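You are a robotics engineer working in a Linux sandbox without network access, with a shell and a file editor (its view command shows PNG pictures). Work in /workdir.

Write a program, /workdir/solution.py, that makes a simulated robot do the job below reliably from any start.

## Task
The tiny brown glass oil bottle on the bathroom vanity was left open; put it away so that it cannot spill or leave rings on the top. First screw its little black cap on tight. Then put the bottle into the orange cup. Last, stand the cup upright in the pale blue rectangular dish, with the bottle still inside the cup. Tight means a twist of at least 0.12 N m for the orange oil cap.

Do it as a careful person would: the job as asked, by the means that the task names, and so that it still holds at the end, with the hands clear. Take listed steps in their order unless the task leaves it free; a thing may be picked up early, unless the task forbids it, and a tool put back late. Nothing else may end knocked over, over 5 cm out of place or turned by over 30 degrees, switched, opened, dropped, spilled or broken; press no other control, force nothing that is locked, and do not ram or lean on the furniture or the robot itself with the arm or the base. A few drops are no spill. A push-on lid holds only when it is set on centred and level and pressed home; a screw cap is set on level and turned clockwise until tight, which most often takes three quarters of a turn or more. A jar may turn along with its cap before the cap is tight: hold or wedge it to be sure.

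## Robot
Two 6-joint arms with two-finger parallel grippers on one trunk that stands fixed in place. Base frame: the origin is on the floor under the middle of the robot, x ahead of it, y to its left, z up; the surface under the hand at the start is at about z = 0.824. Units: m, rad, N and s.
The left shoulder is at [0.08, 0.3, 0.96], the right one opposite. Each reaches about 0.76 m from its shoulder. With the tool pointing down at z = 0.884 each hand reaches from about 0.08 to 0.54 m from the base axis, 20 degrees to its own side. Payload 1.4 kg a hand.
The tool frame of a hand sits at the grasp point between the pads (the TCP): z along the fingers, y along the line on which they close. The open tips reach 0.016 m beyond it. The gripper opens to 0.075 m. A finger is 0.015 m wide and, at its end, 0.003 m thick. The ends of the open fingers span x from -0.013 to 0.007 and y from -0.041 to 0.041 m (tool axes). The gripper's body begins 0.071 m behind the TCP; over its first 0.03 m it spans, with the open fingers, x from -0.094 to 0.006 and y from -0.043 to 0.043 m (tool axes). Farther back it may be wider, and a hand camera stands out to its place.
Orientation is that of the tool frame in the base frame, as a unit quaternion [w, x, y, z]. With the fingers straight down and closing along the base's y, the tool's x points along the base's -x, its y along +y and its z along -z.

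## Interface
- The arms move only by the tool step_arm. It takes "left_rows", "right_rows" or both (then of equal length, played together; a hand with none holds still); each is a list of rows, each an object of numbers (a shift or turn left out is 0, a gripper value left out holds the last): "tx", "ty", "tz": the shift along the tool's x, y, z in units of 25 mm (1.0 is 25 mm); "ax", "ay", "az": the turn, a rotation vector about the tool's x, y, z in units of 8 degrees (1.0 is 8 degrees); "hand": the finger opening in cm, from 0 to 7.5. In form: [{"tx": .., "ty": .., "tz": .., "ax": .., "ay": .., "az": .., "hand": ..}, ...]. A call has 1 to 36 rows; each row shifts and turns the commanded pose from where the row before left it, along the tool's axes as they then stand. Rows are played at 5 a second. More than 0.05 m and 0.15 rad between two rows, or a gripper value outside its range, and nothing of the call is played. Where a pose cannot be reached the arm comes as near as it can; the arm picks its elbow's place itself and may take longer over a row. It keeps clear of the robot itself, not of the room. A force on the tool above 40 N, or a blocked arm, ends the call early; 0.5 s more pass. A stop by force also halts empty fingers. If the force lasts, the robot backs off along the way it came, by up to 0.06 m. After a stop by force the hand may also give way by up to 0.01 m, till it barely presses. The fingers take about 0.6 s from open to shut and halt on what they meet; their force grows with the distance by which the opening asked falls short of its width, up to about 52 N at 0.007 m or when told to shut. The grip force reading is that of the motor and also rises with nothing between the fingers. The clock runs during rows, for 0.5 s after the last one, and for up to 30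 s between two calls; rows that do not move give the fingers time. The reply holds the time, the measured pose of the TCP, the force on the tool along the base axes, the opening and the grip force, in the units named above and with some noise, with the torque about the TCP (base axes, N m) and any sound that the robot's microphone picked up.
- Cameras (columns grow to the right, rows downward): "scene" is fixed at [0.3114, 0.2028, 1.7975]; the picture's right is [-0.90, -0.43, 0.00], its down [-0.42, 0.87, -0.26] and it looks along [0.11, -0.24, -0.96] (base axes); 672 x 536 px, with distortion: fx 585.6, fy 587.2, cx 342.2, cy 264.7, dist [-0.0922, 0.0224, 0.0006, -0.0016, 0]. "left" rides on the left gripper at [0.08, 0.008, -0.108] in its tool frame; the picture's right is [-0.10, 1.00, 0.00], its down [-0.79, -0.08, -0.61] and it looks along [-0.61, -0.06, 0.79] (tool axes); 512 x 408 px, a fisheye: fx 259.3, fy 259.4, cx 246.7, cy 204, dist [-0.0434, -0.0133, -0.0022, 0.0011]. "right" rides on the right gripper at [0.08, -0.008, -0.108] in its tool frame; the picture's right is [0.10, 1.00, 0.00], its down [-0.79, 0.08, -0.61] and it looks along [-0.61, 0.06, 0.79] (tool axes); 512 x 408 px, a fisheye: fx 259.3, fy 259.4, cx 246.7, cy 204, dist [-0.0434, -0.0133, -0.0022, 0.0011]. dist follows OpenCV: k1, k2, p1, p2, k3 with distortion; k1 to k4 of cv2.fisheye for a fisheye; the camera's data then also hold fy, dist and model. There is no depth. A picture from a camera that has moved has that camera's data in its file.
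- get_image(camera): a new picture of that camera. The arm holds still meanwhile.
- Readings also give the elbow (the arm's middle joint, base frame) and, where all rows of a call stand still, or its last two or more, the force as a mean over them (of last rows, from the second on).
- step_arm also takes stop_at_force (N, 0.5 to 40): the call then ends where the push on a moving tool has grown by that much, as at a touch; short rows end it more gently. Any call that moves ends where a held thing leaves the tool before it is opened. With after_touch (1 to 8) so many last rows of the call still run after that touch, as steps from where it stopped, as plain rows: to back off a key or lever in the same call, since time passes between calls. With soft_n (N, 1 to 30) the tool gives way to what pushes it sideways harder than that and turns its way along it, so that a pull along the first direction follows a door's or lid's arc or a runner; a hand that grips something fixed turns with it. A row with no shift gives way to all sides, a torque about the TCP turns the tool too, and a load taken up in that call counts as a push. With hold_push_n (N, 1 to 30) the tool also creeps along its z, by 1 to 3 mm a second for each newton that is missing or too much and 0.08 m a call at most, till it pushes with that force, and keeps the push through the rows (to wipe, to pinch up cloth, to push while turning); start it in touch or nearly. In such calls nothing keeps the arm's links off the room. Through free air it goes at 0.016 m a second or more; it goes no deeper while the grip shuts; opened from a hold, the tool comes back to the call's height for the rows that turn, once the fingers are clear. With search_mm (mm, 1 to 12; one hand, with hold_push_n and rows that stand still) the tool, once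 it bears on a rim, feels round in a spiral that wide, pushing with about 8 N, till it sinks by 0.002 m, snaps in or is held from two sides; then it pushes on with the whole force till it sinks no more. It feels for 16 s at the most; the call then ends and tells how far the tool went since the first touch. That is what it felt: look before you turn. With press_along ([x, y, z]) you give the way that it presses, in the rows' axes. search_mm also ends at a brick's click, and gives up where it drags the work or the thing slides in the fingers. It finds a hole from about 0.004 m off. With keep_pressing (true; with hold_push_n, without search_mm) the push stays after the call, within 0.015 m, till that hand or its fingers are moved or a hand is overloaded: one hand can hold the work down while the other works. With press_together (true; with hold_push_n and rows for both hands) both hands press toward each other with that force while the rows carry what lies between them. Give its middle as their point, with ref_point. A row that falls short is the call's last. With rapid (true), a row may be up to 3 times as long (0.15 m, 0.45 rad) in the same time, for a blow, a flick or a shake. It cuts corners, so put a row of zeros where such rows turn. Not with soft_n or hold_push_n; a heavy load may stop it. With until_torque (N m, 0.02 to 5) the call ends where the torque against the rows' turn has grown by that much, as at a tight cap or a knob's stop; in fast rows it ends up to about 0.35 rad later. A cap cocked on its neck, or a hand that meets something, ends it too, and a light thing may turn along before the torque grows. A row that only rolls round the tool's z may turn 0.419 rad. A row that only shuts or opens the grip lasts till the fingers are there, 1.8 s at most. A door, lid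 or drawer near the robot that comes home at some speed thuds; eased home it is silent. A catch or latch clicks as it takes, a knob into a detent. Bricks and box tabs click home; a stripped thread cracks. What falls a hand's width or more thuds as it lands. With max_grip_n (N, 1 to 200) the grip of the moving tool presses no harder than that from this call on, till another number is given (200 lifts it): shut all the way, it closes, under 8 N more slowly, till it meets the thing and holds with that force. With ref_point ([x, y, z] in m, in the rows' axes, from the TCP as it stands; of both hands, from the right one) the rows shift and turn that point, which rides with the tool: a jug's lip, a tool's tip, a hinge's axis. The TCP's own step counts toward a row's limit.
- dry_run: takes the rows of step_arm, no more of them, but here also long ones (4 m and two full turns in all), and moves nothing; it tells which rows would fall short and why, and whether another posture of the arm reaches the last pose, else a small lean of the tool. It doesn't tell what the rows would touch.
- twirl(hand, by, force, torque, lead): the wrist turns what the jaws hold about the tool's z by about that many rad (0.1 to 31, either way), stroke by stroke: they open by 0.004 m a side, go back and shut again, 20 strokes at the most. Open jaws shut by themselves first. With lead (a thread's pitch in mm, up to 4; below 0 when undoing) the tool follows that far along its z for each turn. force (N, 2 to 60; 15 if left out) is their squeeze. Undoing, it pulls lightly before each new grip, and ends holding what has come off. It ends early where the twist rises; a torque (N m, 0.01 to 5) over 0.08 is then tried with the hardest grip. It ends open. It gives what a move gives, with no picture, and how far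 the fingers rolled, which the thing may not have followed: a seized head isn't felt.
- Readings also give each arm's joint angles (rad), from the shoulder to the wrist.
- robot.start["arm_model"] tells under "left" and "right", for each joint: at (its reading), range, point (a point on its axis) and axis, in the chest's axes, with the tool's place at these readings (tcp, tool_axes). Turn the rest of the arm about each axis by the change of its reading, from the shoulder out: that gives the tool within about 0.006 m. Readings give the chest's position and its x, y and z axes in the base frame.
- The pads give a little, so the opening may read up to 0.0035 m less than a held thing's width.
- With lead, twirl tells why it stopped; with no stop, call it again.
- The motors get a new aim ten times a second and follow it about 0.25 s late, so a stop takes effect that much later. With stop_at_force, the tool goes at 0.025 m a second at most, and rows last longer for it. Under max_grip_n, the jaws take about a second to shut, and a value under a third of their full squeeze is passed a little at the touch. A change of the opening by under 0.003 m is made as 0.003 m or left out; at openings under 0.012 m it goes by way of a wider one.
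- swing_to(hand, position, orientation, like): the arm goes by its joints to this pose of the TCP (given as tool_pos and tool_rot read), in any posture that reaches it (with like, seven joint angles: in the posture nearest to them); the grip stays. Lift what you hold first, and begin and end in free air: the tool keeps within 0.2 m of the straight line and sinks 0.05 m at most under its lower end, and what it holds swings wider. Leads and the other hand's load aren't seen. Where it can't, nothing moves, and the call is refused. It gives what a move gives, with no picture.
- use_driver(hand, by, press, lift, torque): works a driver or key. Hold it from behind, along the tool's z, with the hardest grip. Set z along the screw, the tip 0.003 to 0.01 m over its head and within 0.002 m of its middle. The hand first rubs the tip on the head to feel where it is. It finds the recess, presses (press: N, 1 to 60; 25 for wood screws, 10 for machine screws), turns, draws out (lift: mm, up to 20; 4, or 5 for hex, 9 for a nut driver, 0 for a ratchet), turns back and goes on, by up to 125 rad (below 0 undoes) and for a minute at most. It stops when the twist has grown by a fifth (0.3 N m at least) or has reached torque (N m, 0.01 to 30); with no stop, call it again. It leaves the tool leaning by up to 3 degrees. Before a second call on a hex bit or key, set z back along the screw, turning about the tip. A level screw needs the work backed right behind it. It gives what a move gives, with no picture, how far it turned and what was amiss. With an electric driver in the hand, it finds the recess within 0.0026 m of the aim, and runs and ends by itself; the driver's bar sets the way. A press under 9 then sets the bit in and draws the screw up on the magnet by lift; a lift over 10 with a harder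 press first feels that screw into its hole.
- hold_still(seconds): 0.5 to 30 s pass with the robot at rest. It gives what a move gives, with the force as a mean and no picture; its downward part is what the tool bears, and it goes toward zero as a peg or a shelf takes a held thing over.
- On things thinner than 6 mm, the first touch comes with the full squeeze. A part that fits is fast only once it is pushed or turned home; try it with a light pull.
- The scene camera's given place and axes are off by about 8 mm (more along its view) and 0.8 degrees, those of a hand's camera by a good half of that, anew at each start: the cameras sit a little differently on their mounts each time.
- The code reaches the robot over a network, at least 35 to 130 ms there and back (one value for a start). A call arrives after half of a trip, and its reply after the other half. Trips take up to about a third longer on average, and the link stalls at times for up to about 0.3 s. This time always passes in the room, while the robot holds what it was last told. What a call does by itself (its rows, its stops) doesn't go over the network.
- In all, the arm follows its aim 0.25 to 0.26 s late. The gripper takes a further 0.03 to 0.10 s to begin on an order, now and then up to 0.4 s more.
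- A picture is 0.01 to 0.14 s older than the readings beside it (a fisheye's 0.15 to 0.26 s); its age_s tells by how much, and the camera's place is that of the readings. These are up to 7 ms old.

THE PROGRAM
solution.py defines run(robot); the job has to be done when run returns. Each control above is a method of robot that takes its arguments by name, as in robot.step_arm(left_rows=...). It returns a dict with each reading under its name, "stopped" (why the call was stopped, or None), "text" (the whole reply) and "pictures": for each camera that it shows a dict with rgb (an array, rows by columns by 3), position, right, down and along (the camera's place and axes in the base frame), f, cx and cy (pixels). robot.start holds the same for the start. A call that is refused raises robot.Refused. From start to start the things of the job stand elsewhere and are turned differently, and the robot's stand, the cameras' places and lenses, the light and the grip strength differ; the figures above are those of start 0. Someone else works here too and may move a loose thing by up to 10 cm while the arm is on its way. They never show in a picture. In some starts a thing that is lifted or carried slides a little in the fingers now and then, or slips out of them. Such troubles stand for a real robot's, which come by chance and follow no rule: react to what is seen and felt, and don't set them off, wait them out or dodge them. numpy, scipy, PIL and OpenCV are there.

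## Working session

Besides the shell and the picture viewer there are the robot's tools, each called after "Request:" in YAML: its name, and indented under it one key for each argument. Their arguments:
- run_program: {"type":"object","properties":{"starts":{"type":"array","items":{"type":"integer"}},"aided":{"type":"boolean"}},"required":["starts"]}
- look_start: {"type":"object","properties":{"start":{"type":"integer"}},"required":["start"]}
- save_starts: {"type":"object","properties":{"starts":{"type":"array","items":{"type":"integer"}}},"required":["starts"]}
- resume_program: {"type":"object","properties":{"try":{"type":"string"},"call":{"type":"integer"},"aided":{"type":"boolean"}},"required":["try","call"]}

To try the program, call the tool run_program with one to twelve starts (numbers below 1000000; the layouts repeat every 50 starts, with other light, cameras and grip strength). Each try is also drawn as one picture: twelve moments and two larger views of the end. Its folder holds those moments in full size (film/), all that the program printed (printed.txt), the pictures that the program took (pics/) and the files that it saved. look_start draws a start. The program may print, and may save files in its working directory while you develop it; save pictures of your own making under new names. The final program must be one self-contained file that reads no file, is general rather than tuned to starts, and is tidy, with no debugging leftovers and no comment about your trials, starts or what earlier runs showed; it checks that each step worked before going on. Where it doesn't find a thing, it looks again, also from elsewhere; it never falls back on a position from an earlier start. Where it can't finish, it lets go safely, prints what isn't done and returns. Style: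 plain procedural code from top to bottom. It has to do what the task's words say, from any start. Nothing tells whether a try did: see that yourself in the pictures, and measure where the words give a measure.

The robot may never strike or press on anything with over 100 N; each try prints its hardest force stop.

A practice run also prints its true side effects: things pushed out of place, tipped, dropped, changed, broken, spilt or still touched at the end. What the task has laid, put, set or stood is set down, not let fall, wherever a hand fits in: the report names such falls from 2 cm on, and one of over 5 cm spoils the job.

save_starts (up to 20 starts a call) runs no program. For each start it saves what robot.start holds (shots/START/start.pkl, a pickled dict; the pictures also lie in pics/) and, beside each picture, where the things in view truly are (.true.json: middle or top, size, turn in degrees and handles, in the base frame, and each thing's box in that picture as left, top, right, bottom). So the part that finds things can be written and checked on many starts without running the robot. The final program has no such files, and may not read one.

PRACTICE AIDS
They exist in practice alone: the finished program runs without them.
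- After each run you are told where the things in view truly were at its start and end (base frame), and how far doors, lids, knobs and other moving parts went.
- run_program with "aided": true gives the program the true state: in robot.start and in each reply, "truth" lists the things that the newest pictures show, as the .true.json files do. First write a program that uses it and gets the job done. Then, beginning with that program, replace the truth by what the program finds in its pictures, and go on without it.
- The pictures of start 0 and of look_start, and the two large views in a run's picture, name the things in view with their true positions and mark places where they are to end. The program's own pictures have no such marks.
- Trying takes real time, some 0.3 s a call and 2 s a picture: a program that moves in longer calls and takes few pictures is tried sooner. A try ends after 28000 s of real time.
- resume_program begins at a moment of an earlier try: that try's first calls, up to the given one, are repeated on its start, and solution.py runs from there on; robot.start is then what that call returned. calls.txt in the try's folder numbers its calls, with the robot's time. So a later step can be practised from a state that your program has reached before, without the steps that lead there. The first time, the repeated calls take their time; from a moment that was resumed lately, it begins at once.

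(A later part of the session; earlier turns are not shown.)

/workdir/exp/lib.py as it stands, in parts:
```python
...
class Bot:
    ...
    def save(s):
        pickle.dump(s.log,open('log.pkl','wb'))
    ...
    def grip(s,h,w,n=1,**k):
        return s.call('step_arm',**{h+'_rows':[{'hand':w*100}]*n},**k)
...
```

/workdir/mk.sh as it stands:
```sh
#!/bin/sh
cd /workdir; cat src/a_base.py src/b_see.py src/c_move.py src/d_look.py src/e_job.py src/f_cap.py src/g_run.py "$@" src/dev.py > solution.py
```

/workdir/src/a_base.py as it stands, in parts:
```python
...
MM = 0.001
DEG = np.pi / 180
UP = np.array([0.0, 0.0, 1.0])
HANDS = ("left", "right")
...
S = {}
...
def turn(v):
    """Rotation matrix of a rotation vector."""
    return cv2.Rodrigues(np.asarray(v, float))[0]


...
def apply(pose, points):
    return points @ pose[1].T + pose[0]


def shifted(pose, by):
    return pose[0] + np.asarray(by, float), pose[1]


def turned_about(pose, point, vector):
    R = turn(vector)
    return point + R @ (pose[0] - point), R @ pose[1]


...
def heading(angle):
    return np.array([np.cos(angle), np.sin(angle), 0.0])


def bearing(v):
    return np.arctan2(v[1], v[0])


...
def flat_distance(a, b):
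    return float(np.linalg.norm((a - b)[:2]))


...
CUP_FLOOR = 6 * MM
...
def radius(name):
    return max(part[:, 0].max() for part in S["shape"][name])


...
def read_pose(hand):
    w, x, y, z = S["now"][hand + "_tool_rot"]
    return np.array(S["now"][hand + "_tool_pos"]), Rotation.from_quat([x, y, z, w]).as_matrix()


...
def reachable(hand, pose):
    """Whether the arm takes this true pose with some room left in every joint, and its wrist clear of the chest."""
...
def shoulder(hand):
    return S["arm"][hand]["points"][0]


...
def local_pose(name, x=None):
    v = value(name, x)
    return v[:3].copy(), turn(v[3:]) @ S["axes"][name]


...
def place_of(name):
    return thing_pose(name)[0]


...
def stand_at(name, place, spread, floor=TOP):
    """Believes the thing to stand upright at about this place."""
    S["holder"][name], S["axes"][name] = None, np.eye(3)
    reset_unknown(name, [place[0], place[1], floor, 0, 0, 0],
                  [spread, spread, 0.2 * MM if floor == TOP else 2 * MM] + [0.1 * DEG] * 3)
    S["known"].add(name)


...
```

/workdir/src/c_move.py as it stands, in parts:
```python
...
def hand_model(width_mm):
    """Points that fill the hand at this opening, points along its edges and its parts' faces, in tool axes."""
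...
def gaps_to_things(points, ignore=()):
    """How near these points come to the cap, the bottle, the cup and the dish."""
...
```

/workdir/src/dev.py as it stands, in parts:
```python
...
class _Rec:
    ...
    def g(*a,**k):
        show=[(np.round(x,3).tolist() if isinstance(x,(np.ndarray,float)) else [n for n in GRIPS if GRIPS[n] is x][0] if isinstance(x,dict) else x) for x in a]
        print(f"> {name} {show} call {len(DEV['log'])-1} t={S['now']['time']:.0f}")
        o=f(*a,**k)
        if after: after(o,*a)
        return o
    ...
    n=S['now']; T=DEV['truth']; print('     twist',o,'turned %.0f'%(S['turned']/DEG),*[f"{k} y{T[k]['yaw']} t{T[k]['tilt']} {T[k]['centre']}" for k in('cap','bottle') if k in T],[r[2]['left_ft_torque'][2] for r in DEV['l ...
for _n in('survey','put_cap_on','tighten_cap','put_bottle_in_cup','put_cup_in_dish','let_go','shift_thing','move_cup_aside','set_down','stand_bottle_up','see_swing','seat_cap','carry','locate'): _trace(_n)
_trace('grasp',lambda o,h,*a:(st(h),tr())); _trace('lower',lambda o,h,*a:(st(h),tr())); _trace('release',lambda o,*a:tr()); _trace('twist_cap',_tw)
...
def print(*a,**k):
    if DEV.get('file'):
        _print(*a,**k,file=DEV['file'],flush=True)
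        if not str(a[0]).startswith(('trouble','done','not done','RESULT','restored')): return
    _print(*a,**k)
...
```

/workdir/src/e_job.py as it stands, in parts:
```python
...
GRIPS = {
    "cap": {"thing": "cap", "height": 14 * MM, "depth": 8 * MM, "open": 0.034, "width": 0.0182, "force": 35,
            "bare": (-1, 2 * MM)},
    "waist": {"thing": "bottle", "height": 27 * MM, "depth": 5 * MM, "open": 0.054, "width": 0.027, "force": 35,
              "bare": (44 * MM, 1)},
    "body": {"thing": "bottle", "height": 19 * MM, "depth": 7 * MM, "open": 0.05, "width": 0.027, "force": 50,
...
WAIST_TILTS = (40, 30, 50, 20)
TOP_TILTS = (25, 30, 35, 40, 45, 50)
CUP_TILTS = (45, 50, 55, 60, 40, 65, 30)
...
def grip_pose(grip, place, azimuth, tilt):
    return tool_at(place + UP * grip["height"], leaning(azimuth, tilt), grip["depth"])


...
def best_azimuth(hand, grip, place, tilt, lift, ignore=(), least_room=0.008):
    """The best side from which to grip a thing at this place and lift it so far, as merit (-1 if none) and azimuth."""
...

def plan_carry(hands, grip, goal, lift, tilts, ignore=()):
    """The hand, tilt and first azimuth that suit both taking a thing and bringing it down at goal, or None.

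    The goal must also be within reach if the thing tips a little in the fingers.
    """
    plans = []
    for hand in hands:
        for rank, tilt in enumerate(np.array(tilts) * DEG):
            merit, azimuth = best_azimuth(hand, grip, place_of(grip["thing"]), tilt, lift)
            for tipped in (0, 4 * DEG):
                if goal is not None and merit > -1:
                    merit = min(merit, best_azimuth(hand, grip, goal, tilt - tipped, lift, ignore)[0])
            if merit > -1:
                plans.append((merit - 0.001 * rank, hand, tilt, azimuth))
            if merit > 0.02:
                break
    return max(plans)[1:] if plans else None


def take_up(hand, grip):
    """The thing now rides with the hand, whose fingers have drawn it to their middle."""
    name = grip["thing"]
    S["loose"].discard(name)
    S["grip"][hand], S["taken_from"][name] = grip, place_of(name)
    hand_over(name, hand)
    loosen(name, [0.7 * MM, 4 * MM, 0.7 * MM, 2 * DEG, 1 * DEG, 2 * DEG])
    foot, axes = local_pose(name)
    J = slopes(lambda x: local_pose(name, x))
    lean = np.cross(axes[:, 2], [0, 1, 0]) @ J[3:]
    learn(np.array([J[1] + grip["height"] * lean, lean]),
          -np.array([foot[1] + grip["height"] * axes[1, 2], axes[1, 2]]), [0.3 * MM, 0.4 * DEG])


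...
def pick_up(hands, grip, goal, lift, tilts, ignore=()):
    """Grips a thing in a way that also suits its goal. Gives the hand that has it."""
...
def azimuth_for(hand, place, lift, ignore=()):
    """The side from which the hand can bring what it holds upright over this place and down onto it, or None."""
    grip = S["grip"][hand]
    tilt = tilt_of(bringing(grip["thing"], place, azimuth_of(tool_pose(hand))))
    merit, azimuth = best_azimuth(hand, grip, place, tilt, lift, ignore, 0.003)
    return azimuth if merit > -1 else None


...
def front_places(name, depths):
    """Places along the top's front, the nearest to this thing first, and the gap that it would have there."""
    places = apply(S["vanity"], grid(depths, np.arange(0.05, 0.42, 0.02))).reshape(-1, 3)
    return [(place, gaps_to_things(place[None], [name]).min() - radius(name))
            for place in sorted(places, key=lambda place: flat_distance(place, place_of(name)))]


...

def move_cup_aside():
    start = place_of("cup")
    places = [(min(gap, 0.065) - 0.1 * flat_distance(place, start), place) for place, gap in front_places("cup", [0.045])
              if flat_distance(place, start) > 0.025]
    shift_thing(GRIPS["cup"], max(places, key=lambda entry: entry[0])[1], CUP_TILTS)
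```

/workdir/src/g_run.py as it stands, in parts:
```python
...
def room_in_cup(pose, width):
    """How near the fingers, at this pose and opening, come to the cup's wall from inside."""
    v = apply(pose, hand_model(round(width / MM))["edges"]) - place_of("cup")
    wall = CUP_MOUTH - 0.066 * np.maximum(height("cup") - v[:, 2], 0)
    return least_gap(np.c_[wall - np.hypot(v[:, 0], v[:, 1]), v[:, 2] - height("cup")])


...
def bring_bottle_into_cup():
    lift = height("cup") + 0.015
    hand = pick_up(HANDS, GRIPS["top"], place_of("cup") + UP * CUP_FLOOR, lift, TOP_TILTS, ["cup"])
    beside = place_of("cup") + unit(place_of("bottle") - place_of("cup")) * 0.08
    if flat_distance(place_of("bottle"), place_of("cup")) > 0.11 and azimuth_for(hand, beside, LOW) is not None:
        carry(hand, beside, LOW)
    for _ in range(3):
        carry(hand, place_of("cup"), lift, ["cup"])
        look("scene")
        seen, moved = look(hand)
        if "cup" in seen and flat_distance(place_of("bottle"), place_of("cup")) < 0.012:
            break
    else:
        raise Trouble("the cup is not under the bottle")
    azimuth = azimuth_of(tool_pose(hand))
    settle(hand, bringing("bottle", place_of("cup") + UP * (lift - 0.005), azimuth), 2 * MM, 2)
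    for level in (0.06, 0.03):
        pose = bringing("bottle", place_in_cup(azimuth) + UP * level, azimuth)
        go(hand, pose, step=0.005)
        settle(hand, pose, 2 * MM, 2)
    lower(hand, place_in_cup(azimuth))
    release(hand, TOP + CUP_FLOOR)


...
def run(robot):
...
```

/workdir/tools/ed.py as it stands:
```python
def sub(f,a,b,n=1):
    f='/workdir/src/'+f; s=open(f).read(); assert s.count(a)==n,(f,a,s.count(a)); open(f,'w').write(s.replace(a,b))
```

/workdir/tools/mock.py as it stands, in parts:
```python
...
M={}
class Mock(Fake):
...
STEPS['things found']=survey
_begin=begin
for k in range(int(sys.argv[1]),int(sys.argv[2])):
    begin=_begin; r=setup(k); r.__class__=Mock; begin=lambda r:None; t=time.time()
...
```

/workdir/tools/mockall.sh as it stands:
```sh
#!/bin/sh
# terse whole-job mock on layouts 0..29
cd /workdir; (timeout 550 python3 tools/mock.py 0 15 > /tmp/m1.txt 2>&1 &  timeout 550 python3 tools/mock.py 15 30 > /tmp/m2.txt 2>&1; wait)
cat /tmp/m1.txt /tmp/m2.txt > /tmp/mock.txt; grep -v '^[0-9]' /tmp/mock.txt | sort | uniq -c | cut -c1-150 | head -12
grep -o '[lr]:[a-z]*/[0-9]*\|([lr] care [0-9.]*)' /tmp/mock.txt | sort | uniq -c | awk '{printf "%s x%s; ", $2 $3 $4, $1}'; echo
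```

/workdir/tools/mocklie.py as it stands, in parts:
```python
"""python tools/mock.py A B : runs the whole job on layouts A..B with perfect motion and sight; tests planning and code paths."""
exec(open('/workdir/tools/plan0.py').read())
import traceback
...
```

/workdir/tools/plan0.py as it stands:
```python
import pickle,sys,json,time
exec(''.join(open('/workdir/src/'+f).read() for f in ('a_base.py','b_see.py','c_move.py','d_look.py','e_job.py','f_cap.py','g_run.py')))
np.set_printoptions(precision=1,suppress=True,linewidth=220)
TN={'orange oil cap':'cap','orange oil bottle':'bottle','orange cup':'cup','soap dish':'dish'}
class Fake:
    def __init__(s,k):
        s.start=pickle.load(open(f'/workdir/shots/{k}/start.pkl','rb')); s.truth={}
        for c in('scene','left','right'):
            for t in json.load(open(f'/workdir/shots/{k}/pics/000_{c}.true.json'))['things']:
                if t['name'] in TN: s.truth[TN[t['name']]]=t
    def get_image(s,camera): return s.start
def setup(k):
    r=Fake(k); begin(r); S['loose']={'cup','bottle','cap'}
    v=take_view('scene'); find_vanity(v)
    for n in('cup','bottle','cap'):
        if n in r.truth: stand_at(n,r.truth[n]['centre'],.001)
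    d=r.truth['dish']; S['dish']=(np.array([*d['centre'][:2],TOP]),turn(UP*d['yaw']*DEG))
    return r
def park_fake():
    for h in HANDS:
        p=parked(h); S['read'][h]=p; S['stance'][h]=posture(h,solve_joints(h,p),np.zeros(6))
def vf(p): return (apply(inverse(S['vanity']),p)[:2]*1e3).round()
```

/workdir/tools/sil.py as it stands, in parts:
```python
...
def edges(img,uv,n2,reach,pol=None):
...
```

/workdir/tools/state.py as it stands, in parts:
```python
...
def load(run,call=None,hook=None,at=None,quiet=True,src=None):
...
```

```bash
cd /workdir; cat > /tmp/e.py <<'E'
import sys; sys.path.insert(0,'/workdir/tools')
from ed import sub
sub('e_job.py','TOP_TILTS = (25, 30, 35, 40, 45, 50)','TOP_TILTS = (25, 30, 35, 40)')
sub('e_job.py','''def move_cup_aside():
    start = place_of("cup")
    places = [(min(gap, 0.065) - 0.1 * flat_distance(place, start), place) for place, gap in front_places("cup", [0.045])
              if flat_distance(place, start) > 0.025]
''','''def move_cup(near):
    """Stands the cup on another place along the front, with room round it and as near to this thing as may be."""
    places = [(min(gap, 0.065) - 0.1 * flat_distance(place, place_of(near)), place)
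              for place, gap in front_places("cup", [0.045]) if flat_distance(place, place_of("cup")) > 0.025]
''')
sub('f_cap.py','move_cup_aside()','move_cup("cup")',2)
sub('dev.py',"'move_cup_aside'","'move_cup'")
sub('g_run.py','''    hand = pick_up(HANDS, GRIPS["top"], place_of("cup") + UP * CUP_FLOOR, lift, TOP_TILTS, ["cup"])
''','''    if not plan_carry(HANDS, GRIPS["top"], place_of("cup") + UP * CUP_FLOOR, lift, TOP_TILTS, ["cup"]):
        move_cup("bottle")
    hand = pick_up(HANDS, GRIPS["top"], place_of("cup") + UP * CUP_FLOOR, lift, TOP_TILTS, ["cup"])
''')
sub('g_run.py','''    v = apply(pose, hand_model(round(width / MM))["edges"]) - place_of("cup")
''','''    edges = hand_model(round(width / MM))["edges"]
    v = apply(pose, edges[edges[:, 2] > -0.06]) - place_of("cup")
''')
E
python3 /tmp/e.py; tools/mockall.sh; grep -E '^(4|13|26) ' /tmp/mock.txt | cut -c1-150; (timeout 560 python3 tools/mocklie.py 0 20 > /tmp/m1.txt 2>&1 &  timeout 560 python3 tools/mocklie.py 20 40 > /tmp/m2.txt 2>&1; wait); cat /tmp/m1.txt /tmp/m2.txt | grep -c ' ok .*lower';  cat /tmp/m1.txt /tmp/m2.txt | grep -v ' ok .*lower' | grep -v 'lies out' | head
```

```text
     29 done: the capped bottle stands in the cup, and the cup in the dish
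      1 not done: bottle in cup, cup in dish
     10 trouble: no hand can take the bottle where it has to go
(lcare0.7) x4; (lcare0.8) x4; l:cap/30 x1; l:cap/40 x18; l:cap/45 x2; l:cap/50 x1; l:cap/55 x8; l:cup/45 x23; l:cup/50 x2; l:cup/55 x1; l:top/25 x2; l:top/30 x13; l:top/35 x11; l:top/40 x3; l:waist/40 x2; r:body/88 x30; r:cup/45 x13; r:cup/50 x4; r:waist/40 x12; 
4 216 calls 110 pics 426s r:waist/40 [0] r:body/88 l:cap/55 [16] (l care 0.7) l:cup/45 [0] l:cup/45 [0] l:cup/45 [0] l:cup/45 [0] l:cup/45 [0] l:cup/4
13 103 calls 35 pics 240s r:body/88 l:cap/40 [15] l:top/30 [0] r:cup/45 [0] [0] 3s
26 142 calls 44 pics 292s r:waist/40 [0] r:body/88 l:cap/55 [16] (l care 0.8) l:top/40 [0] [0] r:cup/50 [0] [0] 7s
28
12 [ 34. 142.] dir -151 ok l:swivel/40 lean 60 1s
27 [ 30. 223.] dir -132 ok l:swivel/40 lean 60 1s
29 [ 36. 198.] dir -153 ok l:swivel/40 lean 60 1s
34 [ 26. 248.] dir 141 ok l:swivel/40 lean 60 1s
```

```bash
cd /workdir; sed 's/^_begin=begin/_mc=move_cup\ndef move_cup(n):\n    print("bottle",vf(place_of("bottle")),"cup",vf(place_of("cup")),"dish",vf(S["dish"][0]),[(t,round(best_azimuth("left",GRIPS["top"],place_of("bottle"),t*DEG,.1)[0],3),round(best_azimuth("left",GRIPS["top"],place_of("cup")+UP*.006,(t-4)*DEG,.1,["cup"])[0],3)) for t in TOP_TILTS]); _mc(n)\n_begin=begin/' tools/mock.py > /tmp/mk.py; python3 /tmp/mk.py 4 5 | grep ^bottle | head -3 | sed 's/np.float64//g'; python3 - <<'E'
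exec(open('/workdir/tools/plan0.py').read())
setup(4); park_fake(); S['known'].discard('cap')
for y in np.arange(.1,.42,.04):
    p=apply(S['vanity'],np.array([.045,y,.006])); print(round(y,2),p*1e3,'%.3f'%flat_distance(p,shoulder('left')),[t for t in (21,26,31,36,41) if reachable('left',shifted(grip_pose(GRIPS['top'],p,bearing(p-shoulder('left')),t*DEG),UP*.1))])
E
```

```text
bottle [ 18. 210.] cup [ 33. 330.] dish [87. 55.] [(25, (0.025), -1.0), (30, (0.025), -1.0), (35, (0.025), -1.0), (40, (0.025), -1.0)]
bottle [ 18. 210.] cup [ 44. 372.] dish [87. 55.] [(25, (0.025), -1.0), (30, (0.025), -1.0), (35, (0.025), -1.0), (40, (0.025), -1.0)]
bottle [ 18. 210.] cup [ 46. 329.] dish [87. 55.] [(25, (0.025), -1.0), (30, (0.025), -1.0), (35, (0.025), -1.0), (40, (0.025), -1.0)]
0.1 [463.9 -20.5 835. ] 0.516 [26, 31, 36, 41]
0.14 [492.2   7.8 835. ] 0.522 [31, 36, 41]
0.18 [520.5  36.1 835. ] 0.531 [31, 36, 41]
0.22 [548.8  64.3 835. ] 0.543 [31, 36, 41]
0.26 [577.1  92.6 835. ] 0.557 [36, 41]
0.3 [605.4 120.9 835. ] 0.574 [41]
0.34 [633.6 149.2 835. ] 0.593 [41]
0.38 [661.9 177.5 835. ] 0.614 []
```

```bash
cd /workdir; cat > /tmp/e.py <<'E'
import sys; sys.path.insert(0,'/workdir/tools')
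from ed import sub
def replace(f,a,b,new):
    f='/workdir/src/'+f; s=open(f).read(); i=s.index(a); j=s.index(b,i); open(f,'w').write(s[:i]+new+s[j:])
replace('e_job.py','def plan_carry','def take_up','''def plan_carry(hands, grip, goal, lift, tilts, ignore=()):
    """The hand, tilt and first azimuth that suit both taking a thing and bringing it down at goal, or None.

    If it can be, the goal stays within reach when the thing tips a little in the fingers.
    """
    for slack in np.array([4, 2, 0]) * DEG:
        plans = []
        for hand in hands:
            for rank, tilt in enumerate(np.array(tilts) * DEG):
                merit, azimuth = best_azimuth(hand, grip, place_of(grip["thing"]), tilt, lift)
                for tipped in (slack, 0):
                    if goal is not None and merit > -1:
                        merit = min(merit, best_azimuth(hand, grip, goal, tilt - tipped, lift, ignore)[0])
                if merit > -1:
                    plans.append((merit - 0.001 * rank, hand, tilt, azimuth))
                if merit > 0.02:
                    break
        if plans:
            return max(plans)[1:]
    return None


''')
sub('e_job.py','''    merit, azimuth = best_azimuth(hand, grip, place, tilt, lift, ignore, 0.003)''','''    merit, azimuth = best_azimuth(hand, grip, place, tilt + 1 * DEG, lift, ignore, 0.003)''')
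E
python3 /tmp/e.py; tools/mockall.sh; grep -E '^(4|13|26) ' /tmp/mock.txt | cut -c1-150
```

```text
     30 done: the capped bottle stands in the cup, and the cup in the dish
(lcare0.7) x4; (lcare0.8) x4; l:cap/30 x1; l:cap/40 x18; l:cap/45 x2; l:cap/50 x1; l:cap/55 x8; l:cup/45 x14; l:cup/50 x2; l:cup/55 x1; l:top/25 x2; l:top/30 x13; l:top/35 x11; l:top/40 x4; l:waist/40 x2; r:body/88 x30; r:cup/45 x13; r:cup/50 x4; r:waist/40 x12; 
4 127 calls 44 pics 274s r:waist/40 [0] r:body/88 l:cap/55 [16] (l care 0.7) l:top/40 [0] [0] l:cup/45 [0] [0] 16s
13 103 calls 35 pics 240s r:body/88 l:cap/40 [15] l:top/30 [0] r:cup/45 [0] [0] 3s
26 142 calls 44 pics 292s r:waist/40 [0] r:body/88 l:cap/55 [16] (l care 0.8) l:top/40 [0] [0] r:cup/50 [0] [0] 8s
```

```bash
cd /workdir; python3 - <<'E'
exec(open('/workdir/tools/plan0.py').read())
rows=[]
for k in range(30):
    r=setup(k); rows.append([*vf(place_of('bottle')),*vf(place_of('cup')),*vf(S['dish'][0]),*vf(place_of('cap')),*(S['vanity'][0][:2]*1e3),flat_distance(place_of('bottle'),place_of('cup'))*1e3,gaps_to_things(place_of('bottle')[None],['bottle'])[3]*1e3,flat_distance(place_of('cap'),place_of('cup'))*1e3])
rows=np.array(rows); np.save('/workdir/tools/layouts.npy',rows)
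print('bx by cx cy dx dy capx capy vx vy b-c b-dish cap-cup'); print(rows.min(0)); print(np.median(rows,0)); print(rows.max(0))
E
python3 - <<'E'
s=open('/workdir/tools/mock.py').read()
a=s.index('for k in range(int(sys.argv[1])')
s=s[:a]+'''
MODE=sys.argv[3] if len(sys.argv)>3 else ''
L=np.load('/workdir/tools/layouts.npy')*MM
def rand_layout(rng,k):
    for _ in range(999):
        for n,c in(('bottle',0),('cup',2)): stand_at(n,apply(S['vanity'],np.r_[L[rng.integers(30),c:c+2]+rng.normal(0,1,2)*[.002,.012],0]),.001)
        S['dish']=apply(S['vanity'],np.r_[L[rng.integers(30),4:6]+rng.normal(0,.004,2),0]),turn(UP*rng.uniform(0,np.pi))
        if flat_distance(place_of('bottle'),place_of('cup'))>.072 and gaps_to_things(place_of('bottle')[None],['bottle'])[3]>.035 and flat_distance(place_of('cap'),place_of('cup'))>.07: return
def look(camera):
    M['pics']+=1; g=S['grip'].get(camera); moved=set()
    if g and g is not GRIPS['cap'] and g is not GRIPS['body']:
        n=g['thing']; new=rng.normal(0,1.2)*DEG; foot,S['axes'][n]=turned_about(local_pose(n),UP*g['depth'],[0,new-M.get('tip',0),0]); S['x'][S['slot'][n]]=np.r_[foot,0,0,0]; M['tip']=new
    elif not S['grip']: M['tip']=0
    if 'move' in MODE and M['calls']>=M['at'] and not M.get('moved'):
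        n=M['what']
        if n=='dish' or n in S['loose'] and n in S['known']:
            old=S['dish'][0] if n=='dish' else place_of(n)
            for _ in range(99):
                p=old+heading(rng.uniform(0,7))*rng.uniform(.03,.1); x,y=vf(p); r=.06 if n=='dish' else radius(n)
                if r*700<x<(200 if y<110 else 95-r*700) and r*700<y<600 and gaps_to_things(p[None],[n]).min()>r+.015:
                    if n=='dish': S['dish']=p,S['dish'][1]
                    else: stand_at(n,p,.001)
                    moved.add(n); M['moved']=1; M['log'].append(f'<{n} moved {vf(old)}->{vf(p)}>'); break
    return set(S['known']),moved
_step=Mock.step_arm
def step(s,**k):
    if 'stop' in MODE and M['calls']>=M['at'] and not M.get('moved') and 'hand' not in [*k.values()][0][0] and 'until_torque' not in k and [*k.values()][0][0]:
        M['moved']=1; h=[*k][0]; k[h]=k[h][:len(k[h])//4*2]; r=_step(s,**k); r['stopped']='force'; M['cmd'][h[:-5]]=(np.array(r[h[:-5]+'_tool_pos']),M['cmd'][h[:-5]][1])
        M['log'].append('<stop in '+' '.join(f.name for f in traceback.extract_stack()[2:-3])+'>'); return r
    return _step(s,**k)
Mock.step_arm=step
_p=print
def print(*a,**k): M['said'].append(' '.join(map(str,a)))
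from collections import Counter
for k in range(int(sys.argv[1]),int(sys.argv[2])):
    rng=np.random.default_rng(k); begin=_begin; r=setup(int(rng.integers(30))); r.__class__=Mock; begin=lambda r:None; t=time.time()
    for h in HANDS: S['x'][S['slot']['sag',h]]=0
    rand_layout(rng,k); desc=f"v{(S['vanity'][0][:2]*1e3).round()} b{vf(place_of('bottle'))} c{vf(place_of('cup'))} d{vf(S['dish'][0])}"
    M.clear(); M.update(cmd={h:read_pose(h) for h in HANDS},calls=0,t=0,pics=0,log=[],said=[],at=rng.integers(3,110),what=rng.choice(['cap','bottle','cup','dish']))
    if 'move' in MODE and M['what'] in('cap','bottle'): M['at']=rng.integers(3,30)
    try: run(r)
    except Exception: M['said'].append('CRASH '+traceback.format_exc()[-300:])
    ok=M['said'][-1].startswith('done'); lg=[x for x in M['log'] if x[0]!='['][:9]
    _p(k,'OK' if ok else 'FAIL',len(M['said'])-1,desc,' '.join(lg),dict(Counter(M['said'][:-1] if ok else M['said'])),f'{time.time()-t:.0f}s',flush=True)
'''
open('/workdir/tools/mockrand.py','w').write(s)
E
(timeout 540 python3 tools/mockrand.py 0 60 > /tmp/m1.txt 2>&1 &  timeout 540 python3 tools/mockrand.py 100 160 > /tmp/m2.txt 2>&1; wait); cat /tmp/m1.txt /tmp/m2.txt > /tmp/r.txt; awk '{print $2,$3}' /tmp/r.txt | sort | uniq -c; grep -v ' OK 0 ' /tmp/r.txt | cut -c1-330 | head -14
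```

```text
bx by cx cy dx dy capx capy vx vy b-c b-dish cap-cup
[   8.    85.    23.   231.    87.    31.    42.   414.   260.  -161.8   75.2   41.8   66.3]
[ 43.  157.5  34.5 315.  194.   56.   56.  434.5 294.7 -65.3 144.3  99.1 121. ]
[106.  243.   60.  367.  226.   88.   75.  456.  367.5 -47.2 257.8 169.3 192. ]
      1 FAIL 11
    111 OK 0
      4 OK 1
      1 OK 2
      1 OK 3
      1 OK 6
      1 OK 7
10 OK 2 v[284. -52.] b[42. 91.] c[ 26. 361.] d[206.  40.] l:cup/45 l:cup/45 l:cup/45 r:waist/40 r:body/88 l:cap/40 l:top/30 l:cup/45 {'trouble: the cup does not come down': 2} 11s
13 OK 6 v[367. -65.] b[ 34. 149.] c[ 30. 367.] d[217.  32.] l:cup/45 l:cup/45 l:cup/45 l:cup/45 l:cup/45 r:body/88 l:cap/55 (l care 0.8) l:cup/45 {'trouble: the cup does not come down': 4, 'trouble while letting go: the cup does not come down': 2} 14s
14 OK 1 v[361. -59.] b[60. 86.] c[ 31. 362.] d[207.  35.] l:cup/45 l:cup/45 r:waist/40 r:body/88 l:cap/55 (l care 0.8) l:top/40 l:cup/60 {'trouble: the cup does not come down': 1} 14s
18 FAIL 11 v[367. -65.] b[ 15. 227.] c[ 36. 358.] d[109.  64.] l:cup/45 r:body/88 l:cap/55 (l care 0.7) l:cup/45 l:cup/45 l:cup/45 l:cup/45 l:cup/45 {'trouble: the cup does not come down': 5, 'trouble while letting go: the cup does not come down': 1, 'trouble: no hand can take the bottle where it has to go': 5, 'not done: bottle
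32 OK 1 v[367. -65.] b[ 58. 216.] c[ 44. 338.] d[216.  75.] r:waist/40 r:body/88 l:cap/55 (l care 0.8) l:cup/45 l:cup/45 l:top/40 r:cup/45 {'trouble: the cup does not come down': 1} 16s
33 OK 1 v[367. -65.] b[ 48. 209.] c[ 53. 366.] d[155.  90.] l:cup/45 l:cup/45 l:waist/40 r:body/88 l:cap/55 (l care 0.8) l:cup/45 l:top/40 r:cup/45 {'trouble: the cup does not come down': 1} 15s
127 OK 3 v[307. -48.] b[ 32. 101.] c[ 24. 350.] d[216.  34.] l:cup/45 l:cup/45 l:cup/45 l:cup/45 r:body/88 l:cap/40 l:top/35 r:cup/50 {'trouble: the cup does not come down': 3} 12s
139 OK 1 v[289. -67.] b[  5. 119.] c[ 31. 373.] d[109.  53.] l:cup/45 l:cup/45 r:waist/40 r:body/88 l:cap/40 l:top/35 l:cup/45 {'trouble: the cup does not come down': 1} 8s
159 OK 7 v[367. -65.] b[ 86. 104.] c[ 54. 362.] d[164.  36.] l:cup/45 l:cup/45 l:waist/40 r:body/88 l:cap/55 (l care 0.7) l:cup/45 l:cup/45 l:cup/45 {'trouble: the cup does not come down': 4, 'trouble while letting go: the cup does not come down': 3} 17s
```

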